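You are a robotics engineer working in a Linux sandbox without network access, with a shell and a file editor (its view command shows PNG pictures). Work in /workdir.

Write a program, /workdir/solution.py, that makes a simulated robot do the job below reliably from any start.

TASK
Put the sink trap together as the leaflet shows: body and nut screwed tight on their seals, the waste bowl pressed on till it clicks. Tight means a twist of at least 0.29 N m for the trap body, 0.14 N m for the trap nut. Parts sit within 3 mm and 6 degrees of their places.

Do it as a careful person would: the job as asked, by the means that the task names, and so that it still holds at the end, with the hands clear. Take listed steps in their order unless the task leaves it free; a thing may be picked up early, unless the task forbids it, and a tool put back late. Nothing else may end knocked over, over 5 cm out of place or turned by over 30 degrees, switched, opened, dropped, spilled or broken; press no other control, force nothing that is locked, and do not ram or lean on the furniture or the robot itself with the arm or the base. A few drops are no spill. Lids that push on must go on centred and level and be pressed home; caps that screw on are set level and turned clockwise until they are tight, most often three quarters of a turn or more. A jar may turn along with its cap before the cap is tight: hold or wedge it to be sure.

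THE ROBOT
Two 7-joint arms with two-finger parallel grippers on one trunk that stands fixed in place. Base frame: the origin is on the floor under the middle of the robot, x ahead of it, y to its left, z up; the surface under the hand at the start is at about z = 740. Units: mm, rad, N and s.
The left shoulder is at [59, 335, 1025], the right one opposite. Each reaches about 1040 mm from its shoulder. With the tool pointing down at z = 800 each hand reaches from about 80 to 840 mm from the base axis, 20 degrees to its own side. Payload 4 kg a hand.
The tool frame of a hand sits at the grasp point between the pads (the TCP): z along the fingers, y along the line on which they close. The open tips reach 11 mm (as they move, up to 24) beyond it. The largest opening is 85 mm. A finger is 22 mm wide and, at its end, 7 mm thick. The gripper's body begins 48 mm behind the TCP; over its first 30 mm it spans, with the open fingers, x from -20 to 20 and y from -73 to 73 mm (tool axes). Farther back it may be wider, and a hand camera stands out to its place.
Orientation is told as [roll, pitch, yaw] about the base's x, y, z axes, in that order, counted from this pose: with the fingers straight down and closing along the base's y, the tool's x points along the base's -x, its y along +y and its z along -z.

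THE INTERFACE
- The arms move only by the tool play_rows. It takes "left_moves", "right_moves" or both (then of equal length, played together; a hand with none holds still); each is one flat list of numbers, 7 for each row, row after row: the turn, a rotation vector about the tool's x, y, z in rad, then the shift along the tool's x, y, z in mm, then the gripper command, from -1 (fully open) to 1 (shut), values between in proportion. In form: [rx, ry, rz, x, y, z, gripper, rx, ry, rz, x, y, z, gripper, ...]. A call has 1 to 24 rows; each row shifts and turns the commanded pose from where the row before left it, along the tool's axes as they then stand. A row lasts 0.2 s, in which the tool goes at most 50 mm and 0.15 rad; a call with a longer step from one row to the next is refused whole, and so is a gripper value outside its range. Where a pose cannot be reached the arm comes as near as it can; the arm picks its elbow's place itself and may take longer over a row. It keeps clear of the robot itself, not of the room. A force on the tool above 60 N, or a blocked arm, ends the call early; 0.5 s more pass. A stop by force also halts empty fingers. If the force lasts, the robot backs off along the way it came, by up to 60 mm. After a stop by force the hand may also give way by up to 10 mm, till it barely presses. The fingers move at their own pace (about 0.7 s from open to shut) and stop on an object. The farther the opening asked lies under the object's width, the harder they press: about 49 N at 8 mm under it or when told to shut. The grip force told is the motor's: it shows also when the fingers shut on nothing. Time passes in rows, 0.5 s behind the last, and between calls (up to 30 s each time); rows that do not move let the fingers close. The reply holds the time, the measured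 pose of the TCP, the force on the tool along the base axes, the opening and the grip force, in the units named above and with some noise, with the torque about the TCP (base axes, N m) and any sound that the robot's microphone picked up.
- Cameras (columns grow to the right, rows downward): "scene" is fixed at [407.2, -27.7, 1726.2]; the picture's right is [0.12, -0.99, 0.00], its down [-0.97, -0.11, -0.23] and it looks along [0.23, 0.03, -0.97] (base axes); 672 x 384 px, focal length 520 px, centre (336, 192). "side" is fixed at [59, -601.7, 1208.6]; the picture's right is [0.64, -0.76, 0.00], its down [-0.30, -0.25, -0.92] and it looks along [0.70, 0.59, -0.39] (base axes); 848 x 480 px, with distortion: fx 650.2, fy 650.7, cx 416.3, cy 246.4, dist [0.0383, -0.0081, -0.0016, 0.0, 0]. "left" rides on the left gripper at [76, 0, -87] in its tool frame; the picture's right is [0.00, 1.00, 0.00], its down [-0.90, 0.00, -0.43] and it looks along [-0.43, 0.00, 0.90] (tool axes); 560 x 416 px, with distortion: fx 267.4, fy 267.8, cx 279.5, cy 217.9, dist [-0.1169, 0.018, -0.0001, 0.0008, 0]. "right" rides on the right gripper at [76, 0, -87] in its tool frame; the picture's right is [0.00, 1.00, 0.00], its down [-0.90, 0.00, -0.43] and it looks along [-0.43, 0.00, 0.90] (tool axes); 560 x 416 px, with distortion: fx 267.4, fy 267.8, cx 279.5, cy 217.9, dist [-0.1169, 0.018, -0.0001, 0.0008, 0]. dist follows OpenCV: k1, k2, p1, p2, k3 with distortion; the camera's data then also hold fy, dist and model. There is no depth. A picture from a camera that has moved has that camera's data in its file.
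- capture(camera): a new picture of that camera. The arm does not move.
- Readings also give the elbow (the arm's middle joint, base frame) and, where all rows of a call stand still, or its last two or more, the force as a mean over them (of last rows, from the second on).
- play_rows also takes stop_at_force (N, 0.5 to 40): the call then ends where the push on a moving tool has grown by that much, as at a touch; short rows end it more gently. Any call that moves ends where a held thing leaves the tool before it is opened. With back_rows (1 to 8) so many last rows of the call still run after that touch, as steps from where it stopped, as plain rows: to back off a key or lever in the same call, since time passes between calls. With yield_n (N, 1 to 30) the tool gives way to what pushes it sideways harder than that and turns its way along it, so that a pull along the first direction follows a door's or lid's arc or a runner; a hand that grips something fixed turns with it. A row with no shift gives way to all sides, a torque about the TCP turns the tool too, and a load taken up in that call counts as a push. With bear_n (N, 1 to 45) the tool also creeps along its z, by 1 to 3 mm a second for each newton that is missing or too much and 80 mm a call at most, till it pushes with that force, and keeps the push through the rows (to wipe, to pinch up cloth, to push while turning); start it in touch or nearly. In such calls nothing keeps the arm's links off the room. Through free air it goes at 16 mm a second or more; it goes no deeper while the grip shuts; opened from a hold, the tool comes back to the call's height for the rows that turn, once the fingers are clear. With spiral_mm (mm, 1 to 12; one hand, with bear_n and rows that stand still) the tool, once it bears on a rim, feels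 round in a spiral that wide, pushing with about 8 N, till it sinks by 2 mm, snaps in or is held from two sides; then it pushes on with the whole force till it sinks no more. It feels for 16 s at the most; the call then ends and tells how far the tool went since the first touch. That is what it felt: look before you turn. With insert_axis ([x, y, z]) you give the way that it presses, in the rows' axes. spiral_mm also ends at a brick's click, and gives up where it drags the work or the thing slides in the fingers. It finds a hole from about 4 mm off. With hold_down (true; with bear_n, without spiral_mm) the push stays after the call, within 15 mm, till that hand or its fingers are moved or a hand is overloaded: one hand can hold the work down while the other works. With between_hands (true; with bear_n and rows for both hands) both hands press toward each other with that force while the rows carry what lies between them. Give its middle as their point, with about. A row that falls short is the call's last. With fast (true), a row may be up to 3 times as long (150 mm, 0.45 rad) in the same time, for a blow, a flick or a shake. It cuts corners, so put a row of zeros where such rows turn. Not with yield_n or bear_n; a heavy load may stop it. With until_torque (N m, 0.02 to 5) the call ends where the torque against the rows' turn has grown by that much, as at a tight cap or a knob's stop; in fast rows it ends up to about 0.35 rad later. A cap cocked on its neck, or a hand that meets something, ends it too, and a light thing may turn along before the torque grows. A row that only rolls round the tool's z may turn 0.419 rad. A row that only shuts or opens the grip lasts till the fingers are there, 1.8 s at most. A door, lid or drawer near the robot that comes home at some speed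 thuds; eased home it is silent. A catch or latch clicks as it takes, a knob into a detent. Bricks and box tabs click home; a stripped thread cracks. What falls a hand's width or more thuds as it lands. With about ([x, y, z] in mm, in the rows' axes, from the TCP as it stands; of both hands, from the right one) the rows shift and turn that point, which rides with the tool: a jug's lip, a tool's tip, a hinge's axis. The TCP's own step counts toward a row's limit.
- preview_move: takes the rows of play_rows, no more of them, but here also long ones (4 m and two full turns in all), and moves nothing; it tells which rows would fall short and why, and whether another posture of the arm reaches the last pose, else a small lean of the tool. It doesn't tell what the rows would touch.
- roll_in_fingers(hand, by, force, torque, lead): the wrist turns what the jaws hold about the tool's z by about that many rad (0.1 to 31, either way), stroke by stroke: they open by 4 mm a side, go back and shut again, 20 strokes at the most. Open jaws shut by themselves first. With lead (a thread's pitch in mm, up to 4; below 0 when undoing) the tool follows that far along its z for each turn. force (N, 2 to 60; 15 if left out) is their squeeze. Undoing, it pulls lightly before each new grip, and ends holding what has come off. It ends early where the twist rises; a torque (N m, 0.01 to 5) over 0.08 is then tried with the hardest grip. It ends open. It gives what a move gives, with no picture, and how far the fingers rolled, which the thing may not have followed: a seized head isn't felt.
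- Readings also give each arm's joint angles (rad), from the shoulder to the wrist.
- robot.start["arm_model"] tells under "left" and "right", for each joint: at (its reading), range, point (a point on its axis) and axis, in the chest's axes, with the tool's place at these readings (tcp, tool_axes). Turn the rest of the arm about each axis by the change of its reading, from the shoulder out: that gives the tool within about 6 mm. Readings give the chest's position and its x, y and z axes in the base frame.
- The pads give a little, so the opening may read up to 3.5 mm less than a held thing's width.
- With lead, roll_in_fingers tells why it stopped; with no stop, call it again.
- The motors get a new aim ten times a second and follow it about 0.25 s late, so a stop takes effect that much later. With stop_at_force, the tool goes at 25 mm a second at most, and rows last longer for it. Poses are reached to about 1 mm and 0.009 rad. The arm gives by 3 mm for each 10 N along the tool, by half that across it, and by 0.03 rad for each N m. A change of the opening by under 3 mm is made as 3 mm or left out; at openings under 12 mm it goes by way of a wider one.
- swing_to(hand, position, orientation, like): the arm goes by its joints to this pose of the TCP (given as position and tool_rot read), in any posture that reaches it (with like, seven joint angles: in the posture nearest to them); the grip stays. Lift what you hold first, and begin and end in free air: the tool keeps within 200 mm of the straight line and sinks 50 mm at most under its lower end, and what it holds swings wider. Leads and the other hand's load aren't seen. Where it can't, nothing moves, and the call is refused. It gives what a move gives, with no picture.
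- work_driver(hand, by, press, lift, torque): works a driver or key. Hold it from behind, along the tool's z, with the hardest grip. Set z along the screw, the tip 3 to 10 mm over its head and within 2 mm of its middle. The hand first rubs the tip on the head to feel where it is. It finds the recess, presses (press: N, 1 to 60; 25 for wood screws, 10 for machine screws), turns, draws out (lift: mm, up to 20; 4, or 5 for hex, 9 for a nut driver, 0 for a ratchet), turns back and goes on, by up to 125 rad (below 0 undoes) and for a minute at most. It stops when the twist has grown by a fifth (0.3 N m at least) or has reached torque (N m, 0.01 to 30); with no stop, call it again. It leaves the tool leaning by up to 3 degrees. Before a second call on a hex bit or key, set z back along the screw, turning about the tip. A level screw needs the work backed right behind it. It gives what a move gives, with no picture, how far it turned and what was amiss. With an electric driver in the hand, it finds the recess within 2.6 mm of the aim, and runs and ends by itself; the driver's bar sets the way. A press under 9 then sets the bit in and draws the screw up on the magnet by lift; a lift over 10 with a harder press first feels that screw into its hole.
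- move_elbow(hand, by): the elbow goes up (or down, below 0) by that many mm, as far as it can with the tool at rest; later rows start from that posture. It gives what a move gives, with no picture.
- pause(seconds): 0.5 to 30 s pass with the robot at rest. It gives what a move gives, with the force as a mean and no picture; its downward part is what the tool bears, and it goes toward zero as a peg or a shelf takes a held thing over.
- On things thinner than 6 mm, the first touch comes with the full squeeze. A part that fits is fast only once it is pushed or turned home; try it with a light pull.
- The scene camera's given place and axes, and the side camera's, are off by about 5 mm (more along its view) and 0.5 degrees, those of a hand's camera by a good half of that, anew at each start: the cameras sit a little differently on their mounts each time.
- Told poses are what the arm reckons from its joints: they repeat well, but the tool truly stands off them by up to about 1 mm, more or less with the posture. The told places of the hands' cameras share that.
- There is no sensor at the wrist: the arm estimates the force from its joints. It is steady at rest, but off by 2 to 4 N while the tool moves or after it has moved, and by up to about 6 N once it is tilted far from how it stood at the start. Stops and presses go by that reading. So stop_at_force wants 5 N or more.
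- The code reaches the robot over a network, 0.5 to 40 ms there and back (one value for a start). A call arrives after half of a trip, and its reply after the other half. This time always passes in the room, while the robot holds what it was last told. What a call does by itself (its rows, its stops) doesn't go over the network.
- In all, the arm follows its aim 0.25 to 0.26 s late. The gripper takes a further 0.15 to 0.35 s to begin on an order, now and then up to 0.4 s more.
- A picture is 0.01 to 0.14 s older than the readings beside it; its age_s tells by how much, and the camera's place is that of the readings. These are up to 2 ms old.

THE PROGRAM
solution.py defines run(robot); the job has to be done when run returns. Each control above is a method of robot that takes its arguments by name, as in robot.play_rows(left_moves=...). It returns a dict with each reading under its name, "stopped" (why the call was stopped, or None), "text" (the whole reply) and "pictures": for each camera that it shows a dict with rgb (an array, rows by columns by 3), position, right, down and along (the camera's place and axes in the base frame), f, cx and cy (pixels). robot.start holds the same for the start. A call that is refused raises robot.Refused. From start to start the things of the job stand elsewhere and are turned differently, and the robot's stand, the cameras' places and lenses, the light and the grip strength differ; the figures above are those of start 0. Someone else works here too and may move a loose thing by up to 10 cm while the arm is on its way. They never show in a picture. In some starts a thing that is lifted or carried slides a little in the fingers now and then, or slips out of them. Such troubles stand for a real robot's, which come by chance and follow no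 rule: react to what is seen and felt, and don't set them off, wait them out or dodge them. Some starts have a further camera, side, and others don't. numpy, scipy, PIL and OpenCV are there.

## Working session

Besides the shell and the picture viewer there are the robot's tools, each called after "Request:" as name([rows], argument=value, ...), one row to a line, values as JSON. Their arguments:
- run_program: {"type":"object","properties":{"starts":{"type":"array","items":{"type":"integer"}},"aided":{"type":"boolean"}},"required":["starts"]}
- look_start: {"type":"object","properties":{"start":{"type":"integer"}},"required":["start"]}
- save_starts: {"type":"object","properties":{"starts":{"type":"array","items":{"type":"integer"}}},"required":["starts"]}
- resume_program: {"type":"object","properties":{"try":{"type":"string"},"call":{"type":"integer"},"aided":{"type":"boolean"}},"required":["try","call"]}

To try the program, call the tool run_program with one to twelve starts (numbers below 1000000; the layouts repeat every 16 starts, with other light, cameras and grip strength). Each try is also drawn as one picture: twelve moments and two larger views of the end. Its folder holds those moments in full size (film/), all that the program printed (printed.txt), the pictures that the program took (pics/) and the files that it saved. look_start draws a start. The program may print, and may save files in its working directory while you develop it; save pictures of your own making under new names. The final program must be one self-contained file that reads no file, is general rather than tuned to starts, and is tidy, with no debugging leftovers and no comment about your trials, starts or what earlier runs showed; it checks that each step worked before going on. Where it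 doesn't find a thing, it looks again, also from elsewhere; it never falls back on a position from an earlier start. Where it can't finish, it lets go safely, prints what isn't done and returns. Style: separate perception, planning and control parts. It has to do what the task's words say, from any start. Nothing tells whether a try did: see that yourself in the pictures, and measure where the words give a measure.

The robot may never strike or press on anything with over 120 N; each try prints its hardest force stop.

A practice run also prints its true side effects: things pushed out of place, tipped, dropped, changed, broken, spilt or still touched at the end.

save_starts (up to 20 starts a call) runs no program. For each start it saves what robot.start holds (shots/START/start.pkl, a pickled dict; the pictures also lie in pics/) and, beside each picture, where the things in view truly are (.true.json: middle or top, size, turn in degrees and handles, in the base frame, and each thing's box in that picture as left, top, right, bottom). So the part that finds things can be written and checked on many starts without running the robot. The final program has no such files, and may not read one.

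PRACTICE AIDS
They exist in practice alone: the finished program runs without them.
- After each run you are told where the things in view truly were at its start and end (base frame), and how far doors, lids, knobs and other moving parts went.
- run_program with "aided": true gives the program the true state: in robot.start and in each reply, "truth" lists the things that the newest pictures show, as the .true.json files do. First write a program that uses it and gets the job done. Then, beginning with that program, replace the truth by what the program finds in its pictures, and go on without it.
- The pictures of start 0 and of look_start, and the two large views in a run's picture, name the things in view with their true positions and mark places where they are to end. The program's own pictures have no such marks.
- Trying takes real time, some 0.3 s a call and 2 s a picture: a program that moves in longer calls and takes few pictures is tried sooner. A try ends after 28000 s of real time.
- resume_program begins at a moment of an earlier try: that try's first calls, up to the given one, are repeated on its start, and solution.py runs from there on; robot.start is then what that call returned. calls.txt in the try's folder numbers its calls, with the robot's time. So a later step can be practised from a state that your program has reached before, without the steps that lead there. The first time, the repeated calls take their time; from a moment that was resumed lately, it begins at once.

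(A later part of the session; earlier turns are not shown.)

```bash
cd /workdir; cat src/55_skills.py
```

```text
# ======================================================================================
# Skills: moving about, handling loose parts, working on the trap
# ======================================================================================

DOWN_POSTURE = (-0.3, 0.5, -0.8, 1.55, 0.37, 1.25, 2.55)
SIDE_POSTURE = (-0.85, 1.05, -0.7, 2.05, -0.82, 0.9, 2.6)
TRAY_LOOKOUTS = ((600, 200, 1000), (480, 130, 1000), (560, 330, 980), (660, 110, 970))
FRONT_LOOKOUTS = ((560, 480, 1000), (350, 400, 1000), (350, 150, 1000))
CLOSE_LOOKS = ((-20, 70, 0), (-20, -70, 0), (0, 0, 0))
PUSHES = (12, 20, 28, 36, 45)


class Hands:
    """Both arms at the bench: how they move about, and how they find, take and put down loose parts."""

    def __init__(self, robot):
        self.rig, self.bench = Rig(robot), Bench()
        self.left, self.right = self.rig.arms
        self.failed_grasps = []

    def obstacles(self, arm, without=None):
        return self.bench.things(without) + [self.rig.other(arm).gripper]

    def travel(self, arm, goal):
        """Take a downward hand to a pose: empty well above the parts, loaded low over the table."""
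        if arm.load:
            lowest = CARRY_HEIGHT + max(pose.p[2] - arm.load.carried_by(pose).bottom for pose in (arm.pose, goal))
            speed, margin = 35.0, 10.0
        else:
            lowest, speed, margin = min(HOVER_HEIGHT, goal.p[2]), 45.0, 20.0
        arm.move(*plan_route(arm, arm.within_reach(goal), lowest, self.obstacles(arm), margin), speed=speed)

    def go_home(self, arm):
        """Bring an empty hand to its resting pose, pointing down in a known posture."""
        if arm.points_down:
            self.travel(arm, home_pose(arm, arm.yaw_of(arm.aim)))
        else:
            arm.move(far_watch_pose(arm))
        arm.swing(home_pose(arm), DOWN_POSTURE)

    def go_watch(self, arm):
        """Bring an empty hand to where its camera sees the trap from the side."""
        if arm.points_down:
            self.travel(arm, home_pose(arm, arm.yaw_of(arm.aim)))
            arm.swing(far_watch_pose(arm), SIDE_POSTURE)
        arm.open_to(OPEN)
        goal = watch_pose(arm, self.bench.trap)
        if np.linalg.norm(goal.p - arm.aim.p) > 8:
            arm.move(goal)

    def point_down(self, arm):
        if not arm.points_down:
            self.go_home(arm)

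    def take_sides(self, arm):
        """Make one hand the worker, pointing down, and the other the watcher."""
        self.point_down(arm)
        self.go_watch(self.rig.other(arm))

    def hand_for(self, worker, place):
        """The hand that is to work at a place, with the other one out of its way."""
        inward = -place[1] * worker.sign
        at_hand = inward < 0 or inward < 160 and worker.reaches(pointing_down(place).at_height(TABLE + 80))
        arm = worker if at_hand else self.rig.other(worker)
        other = self.rig.other(arm)
        if place[1] * arm.sign < 40 or other.points_down and other.pose.p[1] * other.sign < 200:
            self.point_down(other)
            if np.linalg.norm(aside_pose(other).p - other.aim.p) > 20:
                self.travel(other, aside_pose(other))
        self.point_down(arm)
        return arm

    def look_down_on(self, arm, place):
        goal = arm.within_reach(pointing_down(place).at_height(HOVER_HEIGHT), spare=20.0)
        self.travel(arm, lifted_clear(goal, arm.gap, self.obstacles(arm), 15.0))
        return arm.look()

    def close_views(self, arm, place):
        arm.open_to(OPEN)
        return [self.look_down_on(arm, place + offset) for offset in CLOSE_LOOKS]

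    def overview(self, lookouts):
        """Pictures of the table from both hands, each on its own side."""
        views = []
        for x, y, z in lookouts:
            for arm in self.rig.arms:
                self.travel(arm, pointing_down([x, y * arm.sign, z]))
                views.append(arm.look(slack=1.0))
        return views

    def likely_places(self, part):
        """Where to look for a part: where it was last, then wherever on the table there is something like it."""
        if part in self.bench.mislaid:
            yield self.bench.mislaid[part]
        for arm in self.rig.arms:
            self.go_home(arm)
            arm.open_to(OPEN)
        views = self.overview(TRAY_LOOKOUTS + FRONT_LOOKOUTS)
        yield from (sighting.placed.middle for sighting in self.bench.candidates(views, part, TABLE_BOUNDS)[:3])

    def find(self, worker, part):
        """Bring a hand over a loose part and measure how it lies. Returns that hand."""
        bench = self.bench
        if part in bench.loose:
            arm = self.hand_for(worker, bench.loose[part].middle)
            if bench.locate(self.look_down_on(arm, bench.loose[part].middle), part, reach=20):
                return arm
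            bench.mislay(part)
        for place in self.likely_places(part):
            for _ in range(3):
                arm = self.hand_for(worker, place)
                if not bench.identify(self.close_views(arm, place), part, place):
                    break
                looked_at, place = place, bench.loose[part].middle
                if np.linalg.norm((place - looked_at)[:2]) < 40:
                    return arm
                bench.mislay(part)
        if bench.fitted:
            bench.note(bench.seat_of(part))
        raise Trouble(f"the {part.name} was not found")

    def pick(self, worker, part):
        """Take a part squarely. One that is askew, cramped or beyond the worker's reach is first set down anew."""
        bench = self.bench
        for _ in range(7):
            arm = self.find(worker, part)
            placed = bench.loose[part]
            grasps = square_grasps(arm, placed, self.failed_grasps) + slanting_grasps(placed)
            grasps = plan_grasps(arm, grasps, self.obstacles(arm, part), self.failed_grasps)
            cramped = bench.fitted and bench.off_axis(placed) < 100 and not (grasps and grasps[0].square)
            if cramped and not bench.trap_astray:
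                self.slide_trap(arm, plan_room_for(placed))
                bench.mislay(part)
                continue
            grasp = self.come_near(arm, part, grasps)
            self.take(arm, self.aimed_anew(arm, grasp), CARRY_HEIGHT)
            if arm is worker and grasp.square and not bench.trap_astray:
                return
            self.put_down(arm, plan_set_down(arm, bench.things()))
            if bench.trap_astray:
                self.slide_trap(arm, WORK_SPOT)
        raise Trouble(f"the {part.name} could not be stood up")

    def come_near(self, arm, part, grasps):
        """Choose the first grasp that the arm gets to, and come down to just short of it."""
        for grasp in grasps[:24]:
            over = grasp.approach.at_height(max(arm.aim.p[2], grasp.approach.p[2]))
            if arm.can_pass(arm.within_reach(over), grasp.approach, grasp.pose):
                break
        else:
            self.bench.mislay(part)
            raise Trouble(f"there is no way to take the {part.name}")
        self.failed_grasps.append(grasp)
        arm.open_to(grasp.opening)
        self.travel(arm, over)
        if arm.feel(grasp.approach, force=10.0):
            self.bench.mislay(part)
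            raise Trouble(f"something stands in the way to the {part.name}")
        return grasp

    def aimed_anew(self, arm, grasp):
        """A grasp on a loose part, corrected by a last look from close by."""
        part = grasp.part
        still_there = self.bench.locate(arm.look(), part, reach=8)
        grasp = Grasp(self.bench.loose[part], grasp.pose.R, grasp.slide)
        self.bench.mislay(part)
        if not still_there:
            raise Trouble(f"the {part.name} is no longer where it was")
        return grasp

    def take(self, arm, grasp, height):
        """Come down round a part, grip it and lift it until its lowest point is at about a height."""
        self.reach_round(arm, grasp)
        self.close_on(arm)
        arm.load = grasp.load(arm.pose)
        self.bench.mislay(grasp.part)
        arm.move(arm.aim.raised(max(12.0, height - grasp.placed.bottom)), speed=10.0)
        self.check_load(arm)
        self.failed_grasps.pop()

    def reach_round(self, arm, grasp):
        """Lower the open fingers on either side of a part."""
        arm.grasp = grasp
        arm.open_to(grasp.opening)
        arm.settle(grasp.approach, tolerance=0.8)
        if arm.feel(grasp.pose) and grasp.pose.to_local(arm.pose.p)[2] < -2:
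            raise Trouble(f"the fingers met something on their way round the {grasp.part.name}")
        if grasp.part not in SEALS:
            arm.settle(grasp.pose, tolerance=0.7)

    def close_on(self, arm):
        """Shut the jaws on the part between them."""
        if not arm.grasp.holds(arm.grip(SHUT)):
            raise Trouble(f"the jaws did not shut on the {arm.grasp.part.name} as they should")

    def check_load(self, arm):
        if not arm.grasp.holds(arm.gap):
            raise Lost(f"the {arm.load.part.name} is not in the fingers")

    def let_go(self, arm, rise=0.0):
        """Open the fingers and draw back until they are clear of the part, and by at least rise."""
        if arm.load:
            self.bench.note(arm.held)
            arm.load = None
        arm.grip(arm.grasp.opening)
        arm.back_off(max(rise, arm.grasp.rise))

    def put_down(self, arm, goal):
        """Set the held part on the table, which it meets with the tool at about a given pose."""
        part, square = arm.load.part, arm.grasp.square
        self.travel(arm, goal.raised(22))
        self.check_load(arm)
        arm.feel(goal.raised(-3 if square else -10), speed=2.0)
        self.let_go(arm)
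        if square:
            self.bench.note(stood_up(self.bench.loose[part]))
        else:
            self.bench.mislay(part)

    def follow_trap(self, sighting):
        if sighting.score < FOLLOWED:
            raise Displaced("the trap is not where it was")
        self.bench.note_trap(sighting.placed.pose)

    def slide_trap(self, worker, spot):
        """Take the trap by its topmost firm part and slide it over the table to a spot."""
        bench = self.bench
        part = next(part for part in reversed(bench.fitted) if part not in (*SEALS, STRAINER, STOPPER))
        arm = self.hand_for(worker, bench.base.p)
        arm.open_to(OPEN)
        view, loose = self.look_down_on(arm, bench.base.p), list(bench.loose.values())
        self.follow_trap(find_near([view], bench.trap, loose, reach=12.0, lift=0.4, turned=False))
        grasps = plan_grasps(arm, square_grasps(arm, bench.seat_of(part)), loose, self.failed_grasps)
        self.reach_round(arm, self.come_near(arm, part, grasps))
        self.close_on(arm)
        self.failed_grasps.pop()
        arm.move(arm.aim.shifted(spot - bench.base.p), speed=8.0)
        bench.note_trap(Pose(arm.pose.p, bench.base.R))
        self.let_go(arm, bench.top + 34 - arm.pose.p[2])


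class Fitter(Hands):
    """Work on the trap: one hand sets on, pushes or turns a part, while the other watches or holds."""

    def __init__(self, robot):
        super().__init__(robot)
        self.vice = None
        self.misfit = False

    def side_views(self, arm):
        """Pictures from a working hand and from the hand that watches it."""
        return [arm.look(), self.rig.other(arm).look(slack=1.0)]

    def come_over_trap(self, arm, height, yaw):
        self.take_sides(arm)
        self.travel(arm, pointing_down(self.bench.base.p, yaw).at_height(height))

    def sight_trap(self, arm):
        self.follow_trap(find_near(self.side_views(arm), self.bench.trap, reach=12.0, lift=0.4, turned=False))

    def sight_rider(self, arm, part, askew=False):
        """See how a part sits on the trap. Returns its middle's height over its seat, or None."""
        trap, rider = find_trap_and_rider(self.side_views(arm), self.bench.trap, part, askew)
        self.follow_trap(trap)
        if rider.score < FOLLOWED:
            return None
        self.bench.note(rider.placed)
        return rider.placed.middle[2] - part.middle[2] - trap.placed.pose.p[2] - SEAT[part]

    def height_over_seat(self, arm, part):
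        above = self.sight_rider(arm, part)
        if above is None:
            raise Trouble(f"the {part.name} does not sit on the trap as it should")
        return above

    def on_rim(self, seal):
        return self.bench.loose[seal].top > self.bench.top + 1.5

    def caught(self, seal):
        """Whether a seal lies so far askew on the trap's rim that a push would jam it."""
        placed, limits = self.bench.loose[seal], SEAL_PUSHES[seal]
        return self.on_rim(seal) and (self.bench.off_axis(placed) > limits.play or placed.pose.tilt > limits.tilt)

    def may_stay(self, arm, part, height):
        """Look for a part on the trap. Returns whether it sits there well enough to go on from."""
        bench = self.bench
        self.come_over_trap(arm, max(bench.top, bench.loose[part].top) + 45, 0.0)
        above = self.sight_rider(arm, part, askew=True)
        if above is None:
            bench.mislay(part)
            return False
        if above < 6 and part in (BODY, NUT) or part is BOWL and self.rig.heard_click():
            return True
        if part in SEALS:
            return not (self.caught(part) or self.misfit and self.on_rim(part))
        off, tilt = bench.off_axis(bench.loose[part]), bench.loose[part].pose.tilt
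        if part is STOPPER:
            return not self.misfit and off < 4
        return not self.misfit and off < 2 and tilt < 0.06 and above < height - SEAT[part] + 2.5

    def lift_off(self, arm, part):
        """Take a part that sits wrongly off the trap again. One that may hang askew is set down on the table.

        The pipe seal clings to the loose pipe, so the other hand holds that meanwhile.
        """
        bench, placed = self.bench, self.bench.loose[part]
        if part in SEALS:
            grasps = [grasp_off_rim(arm, placed, bench.trap)]
        else:
            grasps = square_grasps(arm, placed) + slanting_grasps(placed)
            grasps = plan_grasps(arm, grasps, self.obstacles(arm, part), self.failed_grasps)
        grasp = self.come_near(arm, part, grasps)
        if part is PIPE_SEAL:
            holder = self.rig.other(arm)
            self.close_vice(holder, level_vice_pose(holder, bench.trap, 129.0), GRIPS[PIPE].width)
        self.take(arm, grasp, bench.top + (45 if part in SEALS else 12))
        if self.vice:
            self.open_vice()
        views, lifted = self.side_views(arm), bench.trap.shifted(arm.pose.p - grasp.pose.p)
        if measure(views, lifted, [arm.held]).score > max(FOLLOWED, measure(views, bench.trap, [arm.held]).score):
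            arm.feel(grasp.pose.raised(-1.0))
            self.let_go(arm)
            raise Displaced(f"the trap came up with the {part.name}")
        if part in SEALS or not grasp.square:
            self.put_down(arm, plan_set_down(arm, bench.things()))

    def set_on_trap(self, arm, part, height, force=8.0):
        """Fetch a part and set it on the trap with its foot at a height, unless it sits there already."""
        bench = self.bench
        if bench.on_trap(part) and self.may_stay(arm, part, height):
            return
        if bench.on_trap(part):
            self.lift_off(arm, part)
        elif part in bench.loose:
            self.take_sides(arm)
        if not arm.load:
            self.pick(arm, part)
        self.line_up(arm, *((2.0, 0.4) if part is PIPE_SEAL else (4.0, 0.65)))
        self.lower_onto(arm, height, force)
        self.let_go(arm, max(bench.top, arm.held.top) + 36 - arm.pose.p[2])

    def sight_load(self, arm):
        """See how the held part hangs over the trap. Returns how far its foot is off the trap's axis."""
        self.check_load(arm)
        trap, held = find_trap_and_load(self.side_views(arm), self.bench.trap, arm.held, arm.pose)
        self.follow_trap(trap)
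        if held.score < FOLLOWED:
            raise Trouble(f"the {arm.load.part.name} does not sit in the fingers as it should")
        arm.load = held.placed.seen_from(arm.pose)
        return np.linalg.norm((held.placed.pose.p - self.bench.base.p)[:2])

    def line_up(self, arm, height, tolerance):
        """Bring the held part onto the trap's axis, at a height over its top."""
        self.travel(arm, plan_over_trap(arm, self.bench.trap, 14.0))
        self.go_watch(self.rig.other(arm))
        self.sight_load(arm)
        for attempt in range(6):
            arm.settle(plan_over_trap(arm, self.bench.trap, height), tolerance=0.6 * tolerance + 0.1)
            if self.sight_load(arm) < tolerance + 0.06 * attempt:
                return

    def lower_onto(self, arm, height, force):
        """Lower the held part along the trap's axis until its foot is at a height over the table."""
        start, goal = arm.aim, arm.aim.raised(TABLE + height - arm.held.pose.p[2])
        inside = goal.p[2] + min(6.0, 0.75 * (self.bench.trap.part.height - height))
        if arm.load.part in SEALS:
            arm.feel(goal, force=5.0, speed=1.5)
            return
        if arm.feel(goal.raised(-2.0), speed=2.0):
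            arm.bear(force)
        if arm.pose.p[2] > inside:
            arm.bear(force + 4, rows=10, spiral_mm=3)
        if arm.pose.p[2] > inside:
            arm.back_off(start.p[2] - arm.pose.p[2] + 5)
            raise Trouble(f"the {arm.load.part.name} does not go into its place")

    def confirm(self, arm, part):
        if not -4 < self.height_over_seat(arm, part) < 2 or self.bench.loose[part].pose.tilt > 0.07:
            raise Misfit(f"the {part.name} is not in its place")
        self.bench.add(part)

    def push_down(self, arm, gap, yaw, start, end, forces, done):
        """Push with the fingers a gap apart round the trap's axis, their tips going from one height toward another.

        The push grows through the forces until done() holds. Returns whether it came to that.
        """
        arm.grip(gap)
        arm.roll_to(yaw)
        arm.settle(pointing_down(self.bench.base.p, yaw).at_height(start + fingertip_reach(gap)), tolerance=0.45)
        arm.feel(arm.aim.raised(end - start), force=8.0, speed=2.0)
        for force in forces:
            arm.bear(force, rows=10)
            if done():
                return True
        return False

    def seat_seal(self, arm, seal):
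        """Push a seal down its neck with the fingertips until it lies level on its seat.

        The tight pipe seal is first pressed flush with the rim, which keeps it from tipping.
        """
        bench, gap, end, home = self.bench, SEAL_PUSHES[seal].gap, TABLE + SEAT[seal] + seal.height, False
        for attempt in range(6):
            above, placed = self.height_over_seat(arm, seal), bench.loose[seal]
            if home and above < 2.5 and placed.pose.tilt < 0.12:
                bench.add(seal)
                return
            if self.caught(seal) or attempt > 1 and self.on_rim(seal):
                break
            yaw = yaw_along(arm, heading_of(placed.pose.axis) if placed.pose.tilt > 0.05 else attempt * np.pi / 2)
            start = max(placed.top, bench.top) + 4
            if seal is PIPE_SEAL and self.on_rim(seal):
                self.push_down(arm, PIPE_RIM_GAP, yaw, start, bench.top - 1, PUSHES[:3],
                               lambda: arm.fingertips < bench.top + 0.7)
            else:
                home = self.push_down(arm, gap, yaw, start, end - 0.5, PUSHES[attempt // 2:],
                                      lambda: arm.fingertips < end + 1)
            arm.back_off(6)
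            arm.grip(gap + 12)
            arm.move(arm.aim.at_height(bench.top + 40))
        raise Misfit(f"the {seal.name} does not go down to its seat")

    def take_neck(self, arm, above=0.0):
        """Grip the body's neck from above, at the hand's present yaw."""
        self.reach_round(arm, grasp_from_above(self.bench.seat_of(BODY, above), arm.yaw_of(arm.aim)))
        self.close_on(arm)

    def turn_by_neck(self, arm, angle, push, above=0.0):
        """One clockwise stroke on the body's neck.

        A push keeps the cup from turning along; without one, the whole trap turns and is slid
        back to the work spot.
        """
        self.take_neck(arm, above)
        if push:
            arm.bear(push, rows=int(np.ceil(angle / 0.25)), roll=angle)
        else:
            arm.move(Pose([*WORK_SPOT[:2], arm.aim.p[2]], turn(-angle * UP) @ arm.aim.R), speed=5.0)
        self.bench.note_trap(Pose(arm.pose.p, turn(-angle * UP) @ self.bench.base.R))
        self.let_go(arm)

    def point_spout(self, arm, heading, push=0.0):
        """Turn the trap clockwise on the table until its spout has about this heading."""
        self.come_over_trap(arm, self.bench.top + 34, arm.yaw_of(arm.aim) if arm.points_down else 0.0)
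        for _ in range(4):
            angle = (heading_of(self.bench.base.R[:, 0]) - heading + 0.35) % (2 * np.pi) - 0.35
            if angle < 0.35:
                return
            arm.roll_to(min(angle, STROKE) + 0.3)
            self.sight_trap(arm)
            self.turn_by_neck(arm, min(angle, STROKE), push)
        raise Trouble("the trap does not turn")

    def close_vice(self, arm, goal, width):
        """Take hold of the trap from the side."""
        self.vice = arm
        arm.move(goal.advanced(-70))
        if arm.feel(goal, force=9.0) and np.linalg.norm(arm.pose.p - goal.p) > 3:
            raise Trouble("the holding hand does not get round the trap")
        arm.settle(goal, tolerance=0.6)
        if abs(arm.grip(SHUT) - width) > 3:
            raise Trouble("the holding hand did not shut on the trap")

    def open_vice(self):
        arm, self.vice = self.vice, None
        arm.grip(OPEN)
        arm.back_off(70)
        self.go_watch(arm)

    def tighten(self, arm, wanted, reach):
        """Twist what the hand grips against the holding hand. Returns the greatest twist measured."""
        def twist():
            return (arm.twist() - self.vice.twist()) / 2

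        rest = [Pose()] * 3
        arm.play(rest)
        idle, start, peak, stalled = twist(), arm.yaw_of(arm.pose), 0.0, 0
        while peak < wanted and stalled < 8 and start - arm.yaw_of(arm.pose) < reach:
            arm.play([Pose(R=turn((0.01 if peak > 0.15 else 0.022) * UP))] + rest)
            now = twist() - idle
            stalled = stalled + 1 if 0.25 < peak and now < peak + 0.02 else 0
            peak = max(peak, now)
        return peak
```

View /workdir/runs/088_start126/film.png

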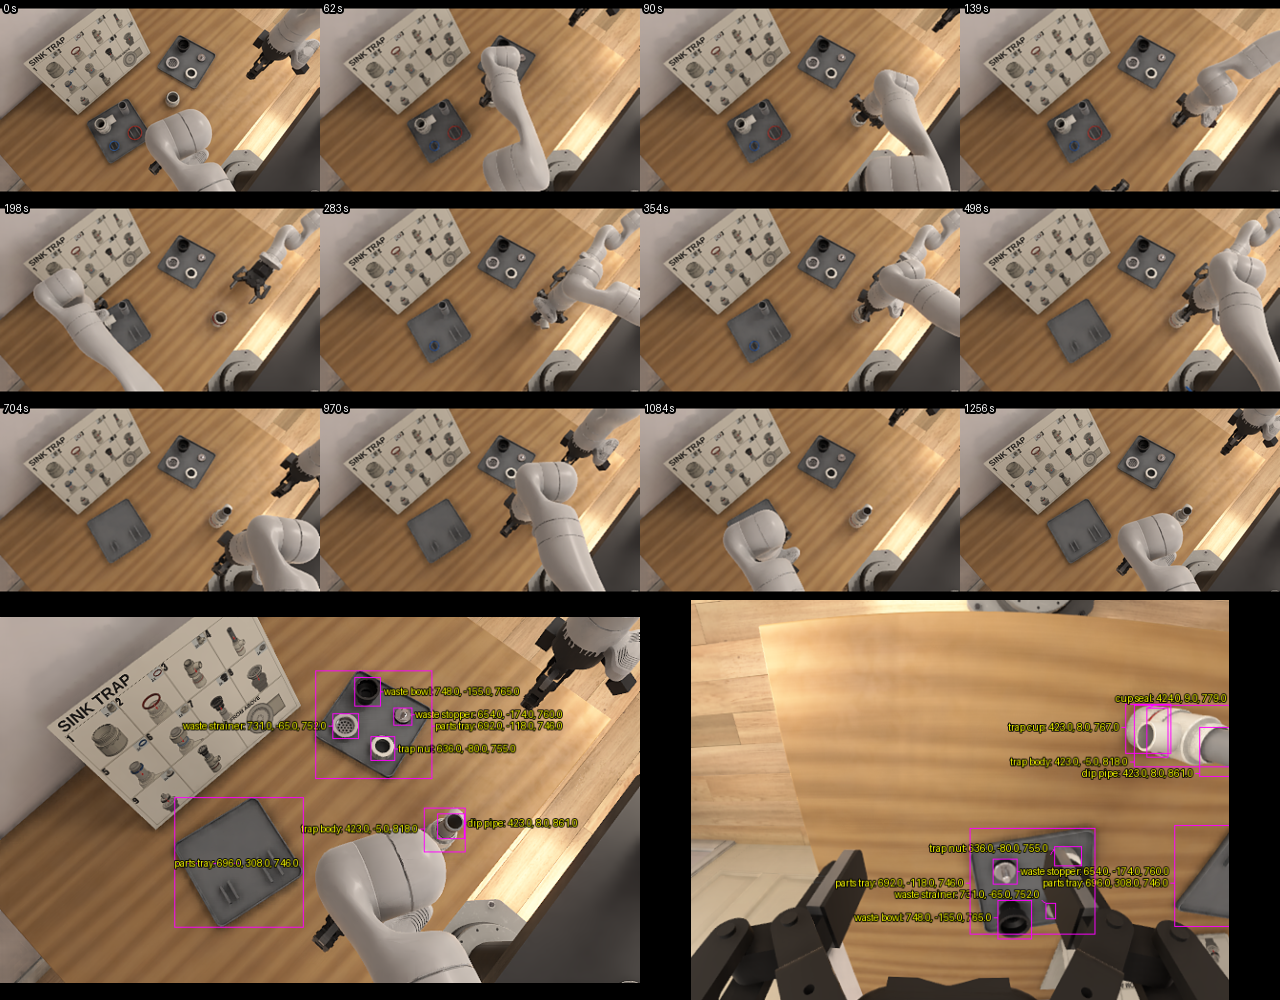

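```bash
cd /workdir; wc -l runs/088_start126/calls.txt; sed -n 1,5p runs/088_start126/calls.txt | cut -c1-250; ls runs/088_start126/pics/*.png | xargs -n1 basename | tr '\n' ' '; cat dev/pics.py
```

```text
639 runs/088_start126/calls.txt
1 1.4 s play_rows
2 2.5 s swing_to
3 5.0 s play_rows
4 6.7 s swing_to
5 8.4 s play_rows
000_left.png 000_right.png 000_scene.png 000_side.png 007_left.png 010_right.png 013_left.png 015_right.png 018_left.png 020_right.png 023_left.png 025_left.png 030_left.png 045_left.png 047_left.png 049_left.png 052_left.png 055_left.png 061_right.png 064_right.png 066_right.png 069_right.png 071_right.png 079_left.png 085_left.png 092_left.png 093_right.png 095_left.png 096_right.png 101_left.png 102_right.png 115_left.png 116_right.png 119_left.png 124_left.png 133_left.png 134_right.png 136_left.png 137_right.png 145_left.png 146_right.png 159_left.png 160_right.png 171_left.png 172_right.png 184_left.png 185_right.png 196_left.png 197_right.png 208_left.png 209_right.png 220_left.png 221_right.png 225_left.png 226_right.png 237_left.png 238_right.png 258_left.png 259_right.png 270_left.png 271_right.png 276_left.png 281_left.png 290_left.png 291_right.png 293_left.png 294_right.png 298_left.png 299_right.png 303_left.png 308_left.png 320_left.png 321_right.png 327_left.png 329_left.png 331_left.png 338_left.png 340_right.png 342_left.png 344_right.png 346_left.png 348_right.png 350_left.png 352_right.png 354_left.png 357_right.png 359_left.png 361_right.png 363_left.png 365_right.png 375_left.png 376_right.png 381_left.png 383_left.png 385_left.png 392_left.png 394_right.png 396_left.png 398_right.png 400_left.png 402_right.png 404_left.png 406_right.png 408_left.png 410_right.png 413_left.png 415_right.png 417_left.png 419_right.png 429_left.png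 430_right.png 435_left.png 437_left.png 439_left.png 446_left.png 448_right.png 450_left.png 452_right.png 454_left.png 456_right.png 458_left.png 460_right.png 462_left.png 464_right.png 466_left.png 468_right.png 470_left.png 472_right.png 482_left.png 483_right.png 488_left.png 490_left.png 492_left.png 499_left.png 501_right.png 503_left.png 505_right.png 507_left.png 509_right.png 511_left.png 513_right.png 515_left.png 517_right.png 519_left.png 521_right.png 523_left.png 525_right.png 535_left.png 536_right.png 541_left.png 543_left.png 545_left.png 551_left.png 553_right.png 555_left.png 558_right.png 560_left.png 562_right.png 564_left.png 566_right.png 568_left.png 570_right.png 572_left.png 574_right.png 576_left.png 578_right.png 588_left.png 589_right.png 594_left.png 596_left.png 598_left.png 604_left.png 606_right.png 608_left.png 610_right.png 612_left.png 615_right.png 617_left.png 619_right.png 621_left.png 623_right.png 625_left.png 627_right.png 629_left.png 631_right.png 641_left.png 642_right.png 647_left.png 649_left.png 651_left.png 657_left.png 659_right.png 661_left.png 663_right.png 665_left.png 667_right.png 669_left.png 671_right.png 673_left.png 676_right.png 678_left.png 680_right.png 682_left.png 684_right.png """pics.py run n... : crops of the program's own pictures round the top of the trap"""
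exec(open('/workdir/dev/vt.py').read())
def loadpic(run, n):
    f = glob.glob(f'/workdir/runs/{run}/pics/{int(n):03d}_*.png')[0]; d = json.load(open(f[:-4] + '.json'))
    d['rgb'] = cv2.imread(f)[:, :, ::-1].copy(); v = View(d); v.raw = d['rgb']; v.tag = os.path.basename(f)[:-4]; return v
if __name__ == '__main__':
    ims = []; z = 880; r = 60; cols = 6
    for a in sys.argv[1:]:
        if '_' in a: run = a; continue
        if a[0] == 'z': z = float(a[1:]); continue
        if a[0] == 'r': r = float(a[1:]); continue
        v = loadpic(run, a); c = v.project(np.array([420., 0, z]))
        ims.append(label(draw(v, [], box=(c[0] - r, c[1] - r, 2 * r, 2 * r), s=130 / r), run[-3:] + ' ' + v.tag))
    mosaic(ims, cols)
```

```bash
cd /workdir; cat src/50_plan.py src/60_job.py
```

```text
# ======================================================================================
# Planning: grasps and routes
# ======================================================================================

PARKING_SPOT = np.array([385.0, 140.0, TABLE])
TURNING_SPOT = np.array([375.0, 270.0, TABLE])
HOVER_HEIGHT = TABLE + 150.0
CARRY_HEIGHT = TRAY_RAILS + 10.0
PITCH_RANGE = (-0.7, 0.9)
STROKE = 4.2


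class Grip(namedtuple("Grip", "width opening tips offset", defaults=[0.0])):
    """How a part is held.

    The jaws come in at the opening and shut to the width. The fingertips then stand at the height
    tips over the part's foot. A seal is taken by its wall, at an offset from its axis.
    """


GRIPS = {CUP: Grip(58.3, 84, 20.0), CUP_SEAL: Grip(5.8, 18, 0.8, offset=26.0), BODY: Grip(40.0, 58, 58.5),
         PIPE: Grip(32.0, 50, 68.0), PIPE_SEAL: Grip(7.2, 18, 1.2, offset=16.1), NUT: Grip(50.0, 68, 6.0),
         BOWL: Grip(57.6, 76, 25.0), STRAINER: Grip(58.9, 77, 9.0), STOPPER: Grip(14.0, 32, 16.0)}
EDGEWISE_GRIPS = {CUP_SEAL: Grip(58.0, 80, -8.0), PIPE_SEAL: Grip(39.5, 62, -8.0)}

# How far off its neck's axis and how tilted a seal still goes on, and the fingertips' gap for pushing it down.
SealPush = namedtuple("SealPush", "play tilt gap")
SEAL_PUSHES = {CUP_SEAL: SealPush(4.0, 0.6, 51.0), PIPE_SEAL: SealPush(1.4, 0.26, 34.3)}
PIPE_RIM_GAP = 24.0


class Grasp:
    """A hand's way onto a placed part at an orientation R. It is square if it comes along the part's axis.

    It may be slid along the axis from the part's usual place. A seal that stands edgewise to the
    hand is taken across its whole width.
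    """

    def __init__(self, placed, R, slide=0.0):
        self.placed, self.part, self.slide = placed, placed.part, slide
        sine, _, cosine = -placed.pose.axis @ R
        self.grip = (EDGEWISE_GRIPS if self.part in SEALS and cosine < 0.85 else GRIPS)[self.part]
        self.square, self.by_wall = cosine > 0.995, self.grip.offset > 0
        self.opening = self.grip.opening if self.square or self.by_wall else min(2 * self.part.radius + 22, OPEN)
        pads = placed.pose.to_world((self.grip.tips + slide + 11 * abs(sine) + 5 * cosine) * UP)
        if self.by_wall and not self.square:
            # The fingertips' lower corners have to be at the wall.
            pads -= 7 * np.sign(sine) * unit(np.cross(placed.pose.axis, R[:, 1]))
        self.pose = Pose(pads + self.grip.offset * R[:, 1], R).advanced(5 - fingertip_reach(self.grip.width))
        lowest = placed.bottom + min(abs(self.grip.tips), 3.0)
        self.lifted = 0.0 if self.square else max(lowest - self.outline()[:, 2].min(), 0.0)
        self.pose = self.pose.raised(self.lifted)
        self.rise = max(fingertip_reach(self.opening) + 10 - self.pose.to_local(placed.skin)[:, 2].min(), 24.0)

    @property
    def approach(self):
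        """The pose on the way in at which the fingertips are still clear of the part."""
        return self.pose.advanced(-self.rise)

    def outline(self):
        """Points on the hand, both open and shut."""
        return np.concatenate([Gripper(self.pose, gap).skin for gap in (self.opening, self.grip.width)])

    def holds(self, gap):
        """Whether shut jaws this far apart have the part between them."""
        return abs(gap - self.grip.width) < 2.8 if self.square else 1.5 < gap < self.opening - 6

    def load(self, tool):
        """The part in a tool's frame, as the pads centre and straighten it when they shut."""
        pose = self.placed.seen_from(tool).pose
        pads = pose.to_world(pose.to_local([0, 0, 15])[2] * UP)
        straight = rotvec_of(turn_between(pose.axis, unit(pose.axis * [1, 0, 1])))
        return Placed(self.part, pose.turned(straight, pads).shifted([0, -self.grip.offset - pads[1], 0]))

    def room(self, obstacles):
        """The least distance from the hand, on its way in, to the obstacles; zero if it cannot get in."""
        points = self.outline()
        upper = points[self.pose.to_local(points)[:, 2] < -5]
        if self.lifted > 13 or points[:, 2].min() < self.placed.bottom - 0.5 or upper[:, 2].min() < TRAY_RAILS + 1:
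            return 0.0
        if not (self.square or self.by_wall) and clearance([Gripper(self.pose, self.opening)], [self.placed]) < 3:
            return 0.0
        way = (self.pose, self.approach, self.approach.raised(50), self.approach.raised(100))
        return clearance([Gripper(pose, self.opening) for pose in way], obstacles)


def grasp_from_above(placed, yaw):
    return Grasp(placed, pointing_down(UP, yaw).R)


def grasp_off_rim(arm, seal, trap):
    """The grasp on the raised side of a seal that is caught on the trap's rim, with the fingertips over the rim."""
    raised = heading_of(trap.pose.p - seal.middle - 30 * seal.pose.axis)
    middle = seal.middle - (1 - seal.pose.axis[2]) * GRIPS[seal.part].offset * level(raised)
    yaw = np.clip(arm.sign * arm.yaw_of(pointing_down(UP, raised - np.pi / 2)), -0.4, 5.2)
    return grasp_from_above(Placed(seal.part, upright(*middle[:2], TABLE + trap.part.height + 0.3)), arm.sign * yaw)


def yaw_along(arm, heading):
    """The handiest yaw at which the jaws close along a heading."""
    return arm.sign * ((arm.sign * (heading - np.pi / 2) + 0.5) % np.pi - 0.5)


def clearance(bodies, obstacles):
    """The least distance from hands and parts to a list of other hands and parts."""
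    centre = np.mean([body.pose.p for body in bodies], axis=0)
    points = np.concatenate([np.zeros((0, 3))] + [thing.skin for thing in obstacles])
    points = points[np.linalg.norm((points - centre)[:, :2], axis=1) < 260]
    return min(body.clearance(points) for body in bodies)


def lifted_clear(pose, gap, obstacles, margin):
    """A hand's pose, raised as far as it takes to keep a margin from the obstacles."""
    while clearance([Gripper(pose, gap)], obstacles) < margin and pose.p[2] < TABLE + 300:
        pose = pose.raised(10.0)
    return pose


def square_grasps(arm, placed, failed=()):
    """The grasps along the axis of a part that stands about upright.

    The pipe seal is held high, so that it clings to the pipe before the finger inside it meets the rim.
    A seal is taken a little lower for each grasp on it that has failed.
    """
    if placed.pose.tilt > 0.64:
        return []
    lean, slide = turn_between(UP, placed.pose.axis), 0.0
    if placed.part in SEALS and placed.pose.tilt < 0.1:
        misses = sum(grasp.part is placed.part for grasp in failed)
        slide = max(1.2 * (placed.part is PIPE_SEAL) - 0.6 * misses, -0.6)
    return [Grasp(placed, lean @ pointing_down(UP, arm.sign * yaw).R, slide) for yaw in np.arange(-0.4, 5.3, 0.2)]


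def slanting_grasps(placed):
    """The other grasps from above whose jaws close about level and across a part's axis."""
    part, axis, turns = placed.part, placed.pose.axis, []
    if placed.pose.tilt > 2.5:
        turns += [turn_between(UP, -axis) @ pointing_down(UP, k * np.pi / 8).R for k in range(16)]
    for lean in (0.0, 0.16, 0.3, 0.5, 0.69, 0.89):
        for k in range(16 if lean else 1):
            z = np.sin(lean) * level(heading_of(axis) + k * np.pi / 8) - np.cos(lean) * UP
            y = np.cross(z, axis)
            if np.linalg.norm(y) > 0.15 and abs(unit(y)[2]) < 0.35:
                turns += [np.column_stack([np.cross(side, z), side, z]) for side in (unit(y), -unit(y))]
    slides = [slide for slide in (0, 4, -18, -36, -54) if slide == 0 or 4 < GRIPS[part].tips + 11 + slide < part.height]
    return [Grasp(placed, R, slide) for R in turns for slide in slides]


def setting_down(load):
    """The tool's pitch at which a held part is set down, and the part's tilt then.

    It is stood upright if the wrist pitches that far, else laid on its side, else left upside down.
    """
    lean = np.arctan2(load.pose.axis[0], -load.pose.axis[2])
    for tilt, slack in ((0.0, STEADY_TILT[load.part]), (SIDE_TILT[load.part], 0.3), (np.pi, np.pi)):
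        pitch = float(np.clip(lean - np.sign(lean) * tilt, *PITCH_RANGE))
        if abs(abs(lean - pitch) - tilt) <= slack:
            return pitch, abs(lean - pitch)


def plan_grasps(arm, grasps, obstacles, failed=()):
    """Those of the grasps that are in reach and leave room round the hand, best first.

    Best are square grasps, then those from which the part can be set down most upright. A leaning seal
    is best taken on its high side, clear of what it leans on. Ways that have failed at this place come last.
    """
    ranked = []
    for grasp in grasps:
        yaw = arm.sign * arm.yaw_of(grasp.pose)
        in_reach = all(arm.reaches(pose) for pose in (grasp.pose, grasp.approach, grasp.pose.raised(20)))
        room = grasp.room(obstacles) if in_reach and -0.5 < yaw < 5.3 else 0.0
        if room > 1.5:
            merit = min(room, 12.0) - 1.5 * abs(yaw) - 5 * (np.pi - grasp.pose.tilt)
            merit -= 0.3 * grasp.lifted + 0.1 * abs(grasp.slide)
            merit += 20 if grasp.square else -20 * setting_down(grasp.load(grasp.pose))[1]
            merit += 15 * ramp(grasp.outline()[:, 2].min(), TRAY_RAILS - 4, TRAY_RAILS) * (grasp.part in SEALS)
            merit -= sum(30 * ramp(angle_between(grasp.pose.R, other.pose.R), 1.5, 0.0) for other in failed
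                         if np.linalg.norm(other.placed.middle - grasp.placed.middle) < 15)
            ranked.append((merit, grasp))
    return [grasp for _, grasp in sorted(ranked, key=lambda pair: -pair[0])]


def plan_room_for(placed):
    """Where the trap is slid to, away from a part that lies against it."""
    spots = [WORK_SPOT + 85 * level(heading) for heading in np.radians([90, 135, 180, 225, 270])]
    return max(spots, key=lambda spot: np.linalg.norm(spot - placed.middle))


def plan_set_down(arm, things):
    """The tool pose that sets the held part on a free spot of the table, as upright as may be."""
    if arm.grasp.square:
        spot, tool = PARKING_SPOT, tool_for(arm.load, UP, pointing_down(UP))
    else:
        spot, tool = TURNING_SPOT, pointing_down(UP, arm.sign * np.pi / 2, setting_down(arm.load)[0])
    spots = [(spot + [0, step, 0]) * [1, arm.sign, 1] for step in (0, 70, 140)]
    spot = max(spots, key=lambda spot: min([100] + [np.linalg.norm((it.middle - spot)[:2]) for it in things]))
    held = arm.load.carried_by(tool)
    return tool.shifted(held.resting_on(spot).pose.p - held.pose.p)


def plan_route(arm, goal, lowest, obstacles, margin=10.0):
    """Poses that lead to a goal, no higher than the things on the way make necessary.

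    The way is a staircase over the straight line, starting at the height lowest; it ends with
    a step down where the goal lies lower.
    """
    start = arm.aim
    yaw, rest = arm.turning(start, goal)
    count = 2 + int(np.linalg.norm((goal.p - start.p)[:2]) / 15 + (abs(yaw) + np.linalg.norm(rest)) / 0.3)

    def room(pose):
        return clearance([Gripper(pose, arm.gap)] + ([arm.load.carried_by(pose)] if arm.load else []), obstacles)

    def on_line(share, z):
        return arm.between(start, goal, share).at_height(z)

    height, margin = max(lowest, start.p[2]), min(margin, room(goal) - 1)
    height += next((rise for rise in range(0, 90, 5) if room(on_line(0, height + rise)) >= margin), 0)
    margin = min(margin, room(on_line(0, height)))
    shares, corners = np.linspace(0, 1, count), [on_line(0, height)]
    for before, share in zip(shares, shares[1:]):
        if room(on_line(share, height)) >= margin:
            continue
        if goal.p[2] > height and np.linalg.norm((on_line(share, 0).p - goal.p)[:2]) < 130:
            needed = goal.p[2]
        else:
            needed = height
        ahead = shares[(shares >= share) & (shares <= share + 6 / count)]
        while min(room(on_line(s, needed)) for s in ahead) < margin and needed < TABLE + 330:
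            needed += 15.0
        corners += [on_line(before, height), on_line(before, needed)]
        height = needed
    corners += [on_line(1, height), goal]
    previous = [start, *corners]
    return [b for a, b in zip(previous, corners)
            if np.linalg.norm(a.p - b.p) > 1.0 or angle_between(a.R, b.R) > 0.02] or [goal]


def tool_for(load, foot, tool):
    """The tool pose, near a given one, that brings a held part's foot to a point with the part upright."""
    R = turn_between(tool.R @ load.pose.axis, UP) @ tool.R
    return Pose(foot - R @ load.pose.p, R)


def plan_over_trap(arm, trap, height):
    """The tool pose that holds the load upright at a height over the trap, with the fingers clear of its top."""
    top = trap.pose.raised(trap.part.height).p
    goal = tool_for(arm.load, top + height * UP, pointing_down(top))
    return goal.raised(max(top[2] + 2.0 - Gripper(goal, arm.gap).skin[:, 2].min(), 0.0))


def home_pose(arm, yaw=0.0):
    return pointing_down([460, 250 * arm.sign, 1000], yaw)


def aside_pose(arm):
    """Where a hand waits while the other one works in the middle or on its side."""
    return pointing_down([430, 400 * arm.sign, 1000])


def far_watch_pose(arm):
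    return pointing_sideways([420, 240 * arm.sign, 980], -arm.sign * np.pi / 2, 0.3)


def watch_pose(arm, trap):
    """Where a hand stands to see the trap from its own side."""
    height = max(90.0, trap.part.height - 50)
    return pointing_sideways(trap.pose.p + [0, 115 * arm.sign, height], -arm.sign * np.pi / 2, 0.15)


def cup_vice_pose(arm, trap):
    return pointing_sideways(trap.pose.p + 24.5 * UP, -arm.sign * np.pi / 2, np.radians(27)).advanced(-5)


def level_vice_pose(arm, trap, height):
    return pointing_sideways(trap.pose.p + height * UP, -arm.sign * np.pi / 2, 0.05).advanced(-8)


# ======================================================================================
# The job
# ======================================================================================

BODY_TWIST = 0.29
NUT_TWIST = 0.14
ATTEMPTS = 8


class Job(Fitter):
    """The leaflet's steps, each with its checks. Any step can be begun again after a trouble."""

    def get_ready(self):
        """Both hands look over the table, from more places if need be, until all parts are found."""
        for arm in self.rig.arms:
            arm.open_to(OPEN)
            self.go_home(arm)
        views = []
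        for lookout in TRAY_LOOKOUTS:
            views += self.overview([lookout])
            self.bench.take_stock(views)
            if len(self.bench.loose) == len(PARTS):
                break

    def set_out_cup(self):
        """The cup is stood in the open, where both hands get at it and check their cameras against it."""
        bench = self.bench
        side = bench.loose[CUP].middle[1] if CUP in bench.loose else 1.0
        for arm in sorted(self.rig.arms, key=lambda arm: -arm.sign * side):
            self.find(arm, CUP)
            if bench.off_axis(bench.loose[CUP]) > 20 or bench.loose[CUP].pose.tilt > 0.02:
                self.pick(arm, CUP)
                self.put_down(arm, tool_for(arm.load, WORK_SPOT, pointing_down(WORK_SPOT)))
                self.find(arm, CUP)
            if arm.mounting is None:
                self.calibrate_camera(arm, bench.loose[CUP])
        bench.note_trap(bench.loose[CUP].pose)
        bench.add(CUP)

    def calibrate_camera(self, arm, cup):
        if self.bench.off_axis(cup) > 20 or cup.pose.tilt > 0.02:
            raise Trouble("the cup does not stand on the work spot")
        arm.open_to(OPEN)
        views = []
        for ahead in (70, 0):
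            arm.move(pointing_down(cup.pose.p + [ahead, 0, 92]))
            views.append(arm.look())
        for yaw in (1.5, 3.0):
            arm.spin_to(arm.sign * yaw)
            views.append(arm.look())
        arm.spin_to(0.0)
        mounting, score = calibrate(views, cup)
        if score < FOUND:
            raise Trouble("the cup did not show clearly from all sides")
        arm.mounting = mounting

    def fit_cup_seal(self):
        """The red seal goes over the cup's neck, down to its shoulder."""
        self.set_on_trap(self.left, CUP_SEAL, CUP.height - 1)
        self.seat_seal(self.left, CUP_SEAL)

    def fit_body(self):
        """The body is set on the cup's thread and screwed down until it sinks no more."""
        arm, bench, last = self.left, self.bench, np.inf
        self.set_on_trap(arm, BODY, SEAT[BODY] + 9)
        for _ in range(12):
            arm.roll_to(STROKE + 0.3)
            above = self.height_over_seat(arm, BODY)
            if above < 2.0 and last - above < 0.7:
                bench.note_trap(Pose(bench.base.p, bench.loose[BODY].pose.R))
                bench.add(BODY)
                return
            last = above
            self.turn_by_neck(arm, STROKE, push=15.0, above=above)
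        raise Misfit("the trap body does not screw down")

    def tighten_body(self):
        """The body is twisted tight while the other hand holds the cup, with the spout out of its way."""
        arm, bench, yaw = self.left, self.bench, 1.5 * np.pi + 0.2
        self.point_spout(arm, np.radians(115), push=15.0)
        arm.roll_to(yaw)
        self.sight_trap(arm)
        self.take_neck(arm)
        self.close_vice(self.right, cup_vice_pose(self.right, bench.trap), GRIPS[CUP].width)
        twist = self.tighten(arm, BODY_TWIST + 0.23, reach=0.7)
        bench.note_trap(bench.base.turned((arm.yaw_of(arm.pose) - yaw) * UP))
        arm.grip(arm.grasp.opening)
        self.open_vice()
        arm.back_off(arm.grasp.rise)
        if twist < BODY_TWIST + 0.1:
            raise Trouble("the trap body is not tight yet")
        print(f"The trap body is tight: {twist:.2f} N m.")

    def turn_spout_away(self):
        """The spout is turned away from the left hand, which is to hold the body later."""
        self.point_spout(self.left, np.radians(-90))
        self.left.roll_to(0.0)
        self.sight_trap(self.left)
        self.go_home(self.left)

    def fit_pipe(self):
        """The dip pipe slides into the body, black band up."""
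        self.set_on_trap(self.left, PIPE, SEAT[PIPE])
        self.confirm(self.left, PIPE)

    def fit_pipe_seal(self):
        """The blue seal is pushed down the pipe onto the body's neck."""
        self.set_on_trap(self.left, PIPE_SEAL, SEAT[PIPE] + PIPE.height - 4)
        self.seat_seal(self.left, PIPE_SEAL)

    def fit_nut(self):
        """The nut goes over the pipe and is screwed tight on the blue seal while the body is held."""
        arm, bench = self.right, self.bench
        self.set_on_trap(arm, NUT, SEAT[NUT] + 8.5)
        above = self.height_over_seat(arm, NUT)
        self.close_vice(self.left, level_vice_pose(self.left, bench.trap, 77.0), 52.0)
        self.reach_round(arm, grasp_from_above(bench.seat_of(NUT, above), arm.yaw_of(arm.aim)))
        for _ in range(4):
            if arm.screw(by=9.0, lead=3.0, torque=0.2):
                break
        arm.roll_to(max(arm.yaw_of(arm.aim), -4.4), per_row=0.15)
        self.close_on(arm)
        twist = self.tighten(arm, NUT_TWIST + 0.2, reach=0.7)
        self.let_go(arm, bench.top + 34 - arm.pose.p[2])
        self.open_vice()
        arm.roll_to(0.0)
        if twist < NUT_TWIST + 0.12:
            raise Trouble("the trap nut is not tight yet")
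        self.confirm(arm, NUT)
        print(f"The trap nut is tight: {twist:.2f} N m.")

    def fit_bowl(self):
        """The waste bowl is set on the pipe and pressed until it clicks.

        Its rim is taken deep between the fingers, where their links bear on it and cannot slip off.
        """
        arm, rig, top = self.right, self.rig, TABLE + SEAT[BOWL] + BOWL.height
        if not self.bench.on_trap(BOWL):
            self.go_home(arm)
            rig.sounds.clear()
        self.set_on_trap(arm, BOWL, SEAT[BOWL] + 1)
        if not rig.heard_click():
            self.height_over_seat(arm, BOWL)
            if not self.push_down(arm, GRIPS[BOWL].width + 4, 0.0, top + 6, top - 58, PUSHES[1:], rig.heard_click):
                arm.play([Pose([0, 0, 0.5])] * 5)
            arm.back_off(3)
            arm.grip(OPEN)
            arm.move(arm.aim.at_height(top + 36), speed=15.0)
        if not rig.heard_click():
            raise Misfit("the waste bowl did not click")
        self.confirm(arm, BOWL)

    def fit_strainer(self):
        """The strainer is laid into the bowl."""
        self.set_on_trap(self.right, STRAINER, SEAT[STRAINER], force=10.0)
        self.confirm(self.right, STRAINER)

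    def fit_stopper(self):
        """The stopper is set into the strainer and pressed home; the fingertips feel its height."""
        arm, top = self.right, TABLE + SEAT[STOPPER] + STOPPER.height
        self.set_on_trap(arm, STOPPER, SEAT[STOPPER], force=20.0)
        self.height_over_seat(arm, STOPPER)
        home = self.push_down(arm, SHUT, 0.0, top + 12, top - 2, PUSHES[1:3], lambda: abs(arm.fingertips - top) < 1.8)
        arm.back_off(30)
        if not home:
            raise Misfit("the waste stopper does not go home")
        self.bench.add(STOPPER)

    def stand_clear(self):
        for arm in self.rig.arms:
            self.go_home(arm)

    def steps(self):
        return [self.get_ready, self.set_out_cup, self.fit_cup_seal, self.fit_body, self.tighten_body,
                self.turn_spout_away, self.fit_pipe, self.fit_pipe_seal, self.fit_nut, self.fit_bowl,
                self.fit_strainer, self.fit_stopper, self.stand_clear]

    def release(self, arm, lost):
        """Free a downward hand. A part that it carries is set on the table; one that is in the trap stays."""
        bench = self.bench
        if not arm.load:
            if arm.reading("grip_force") > 5:
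                arm.grip(arm.gap + 18)
            return
        held = arm.held
        if lost or bench.over_trap(held) and held.bottom < bench.top + 1:
            arm.load = None
            bench.note(held)
            arm.grip(arm.grasp.opening)
        else:
            try:
                arm.move(arm.aim.raised(10))
                self.put_down(arm, plan_set_down(arm, bench.things()))
            except Trouble:
                # The part has met something or is gone; pressing on would do no good.
                self.let_go(arm)
        if not bench.on_trap(held.part):
            bench.mislay(held.part)

    def recover(self, trouble):
        """Let go of everything safely and bring the hands to where a step can begin again."""
        bench = self.bench
        for arm in self.rig.arms:
            arm.aim = arm.pose
        self.misfit = isinstance(trouble, Misfit)
        trap_known = not isinstance(trouble, Displaced) or bench.locate_trap(self.side_views(self.left))
        downward = [arm for arm in self.rig.arms if arm.points_down]
        for arm in downward:
            self.release(arm, isinstance(trouble, Lost))
        if self.vice:
            self.open_vice()
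        for arm in downward:
            nearby = [it.top + 45 for it in bench.things() if np.linalg.norm((it.middle - arm.pose.p)[:2]) < 100]
            arm.back_off(8)
            arm.move(arm.aim.at_height(max([arm.aim.p[2], HOVER_HEIGHT, *nearby])), speed=25.0)
        if not trap_known:
            trap_known = bench.locate_trap(self.close_views(self.hand_for(self.left, bench.base.p), bench.base.p))
        if trap_known and bench.trap_astray and not any(map(bench.on_trap, PARTS)):
            self.slide_trap(self.left, WORK_SPOT)

    def carry_out(self, step, trouble=None):
        """Do a step, beginning again after each trouble. Returns the last trouble if it did not get done."""
        self.misfit = False
        for _ in range(ATTEMPTS):
            try:
                if trouble:
                    self.recover(trouble)
                step()
                return None
            except Trouble as new_trouble:
                trouble = new_trouble
                print(f"{name_of(step)}: {trouble}")
        return trouble


def name_of(step):
    return step.__name__.replace("_", " ")


def run(robot):
    job = Job(robot)
    steps = job.steps()
    for index, step in enumerate(steps):
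        trouble = job.carry_out(step)
        if trouble:
            job.carry_out(job.stand_clear, trouble)
            print("Not done: " + ", ".join(map(name_of, steps[index:])))
            return
    print("The trap is put together.")
```

```bash
cd /workdir; sed -n 270,320p runs/088_start126/calls.txt | cut -c1-200; python3 - <<'E'
import cv2,numpy as np
ims=[]
for n in ['298_left','299_right','303_left','308_left','320_left','321_right']:
    im=cv2.imread(f'/workdir/runs/088_start126/pics/{n}.png'); cv2.putText(im,n,(5,20),0,0.7,(0,255,255),2); ims.append(im)
cv2.imwrite('/workdir/dev/out.png',np.vstack([np.hstack(ims[:3]),np.hstack(ims[3:])]))
E
ls runs/088_start126/film
```

```text
270 484.3 s play_rows
271 484.4 s capture
272 485.2 s play_rows
273 486.7 s play_rows
274 488.1 s play_rows
275 489.4 s play_rows
276 493.1 s play_rows
277 496.6 s play_rows
278 497.8 s play_rows
279 498.7 s play_rows
280 499.9 s play_rows
281 500.8 s play_rows
282 500.9 s capture
283 500.9 s capture
284 504.4 s play_rows
285 507.9 s swing_to
286 509.6 s play_rows
287 511.4 s play_rows
288 513.3 s play_rows
289 513.4 s capture
290 516.0 s play_rows
291 516.0 s capture
292 518.6 s play_rows
293 518.7 s capture
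294 526.0 s play_rows
295 526.8 s swing_to
296 528.5 s play_rows
297 529.4 s swing_to
298 531.2 s play_rows
299 531.2 s capture
300 533.0 s play_rows
301 533.1 s capture
302 534.8 s play_rows
303 534.9 s capture
304 536.7 s play_rows
305 536.7 s capture
306 539.3 s play_rows
307 539.4 s capture
308 541.9 s play_rows
309 542.0 s capture
310 544.8 s play_rows
311 544.8 s capture
312 547.6 s play_rows
313 547.6 s capture
314 551.6 s play_rows
315 551.7 s capture
316 555.7 s play_rows
317 555.7 s capture
318 557.9 s play_rows
319 557.9 s capture
320 560.1 s play_rows
00_0s.png
01_62s.png
02_90s.png
03_139s.png
04_198s.png
05_283s.png
06_354s.png
07_498s.png
08_704s.png
09_970s.png
10_1084s.png
11_1256s.png
```

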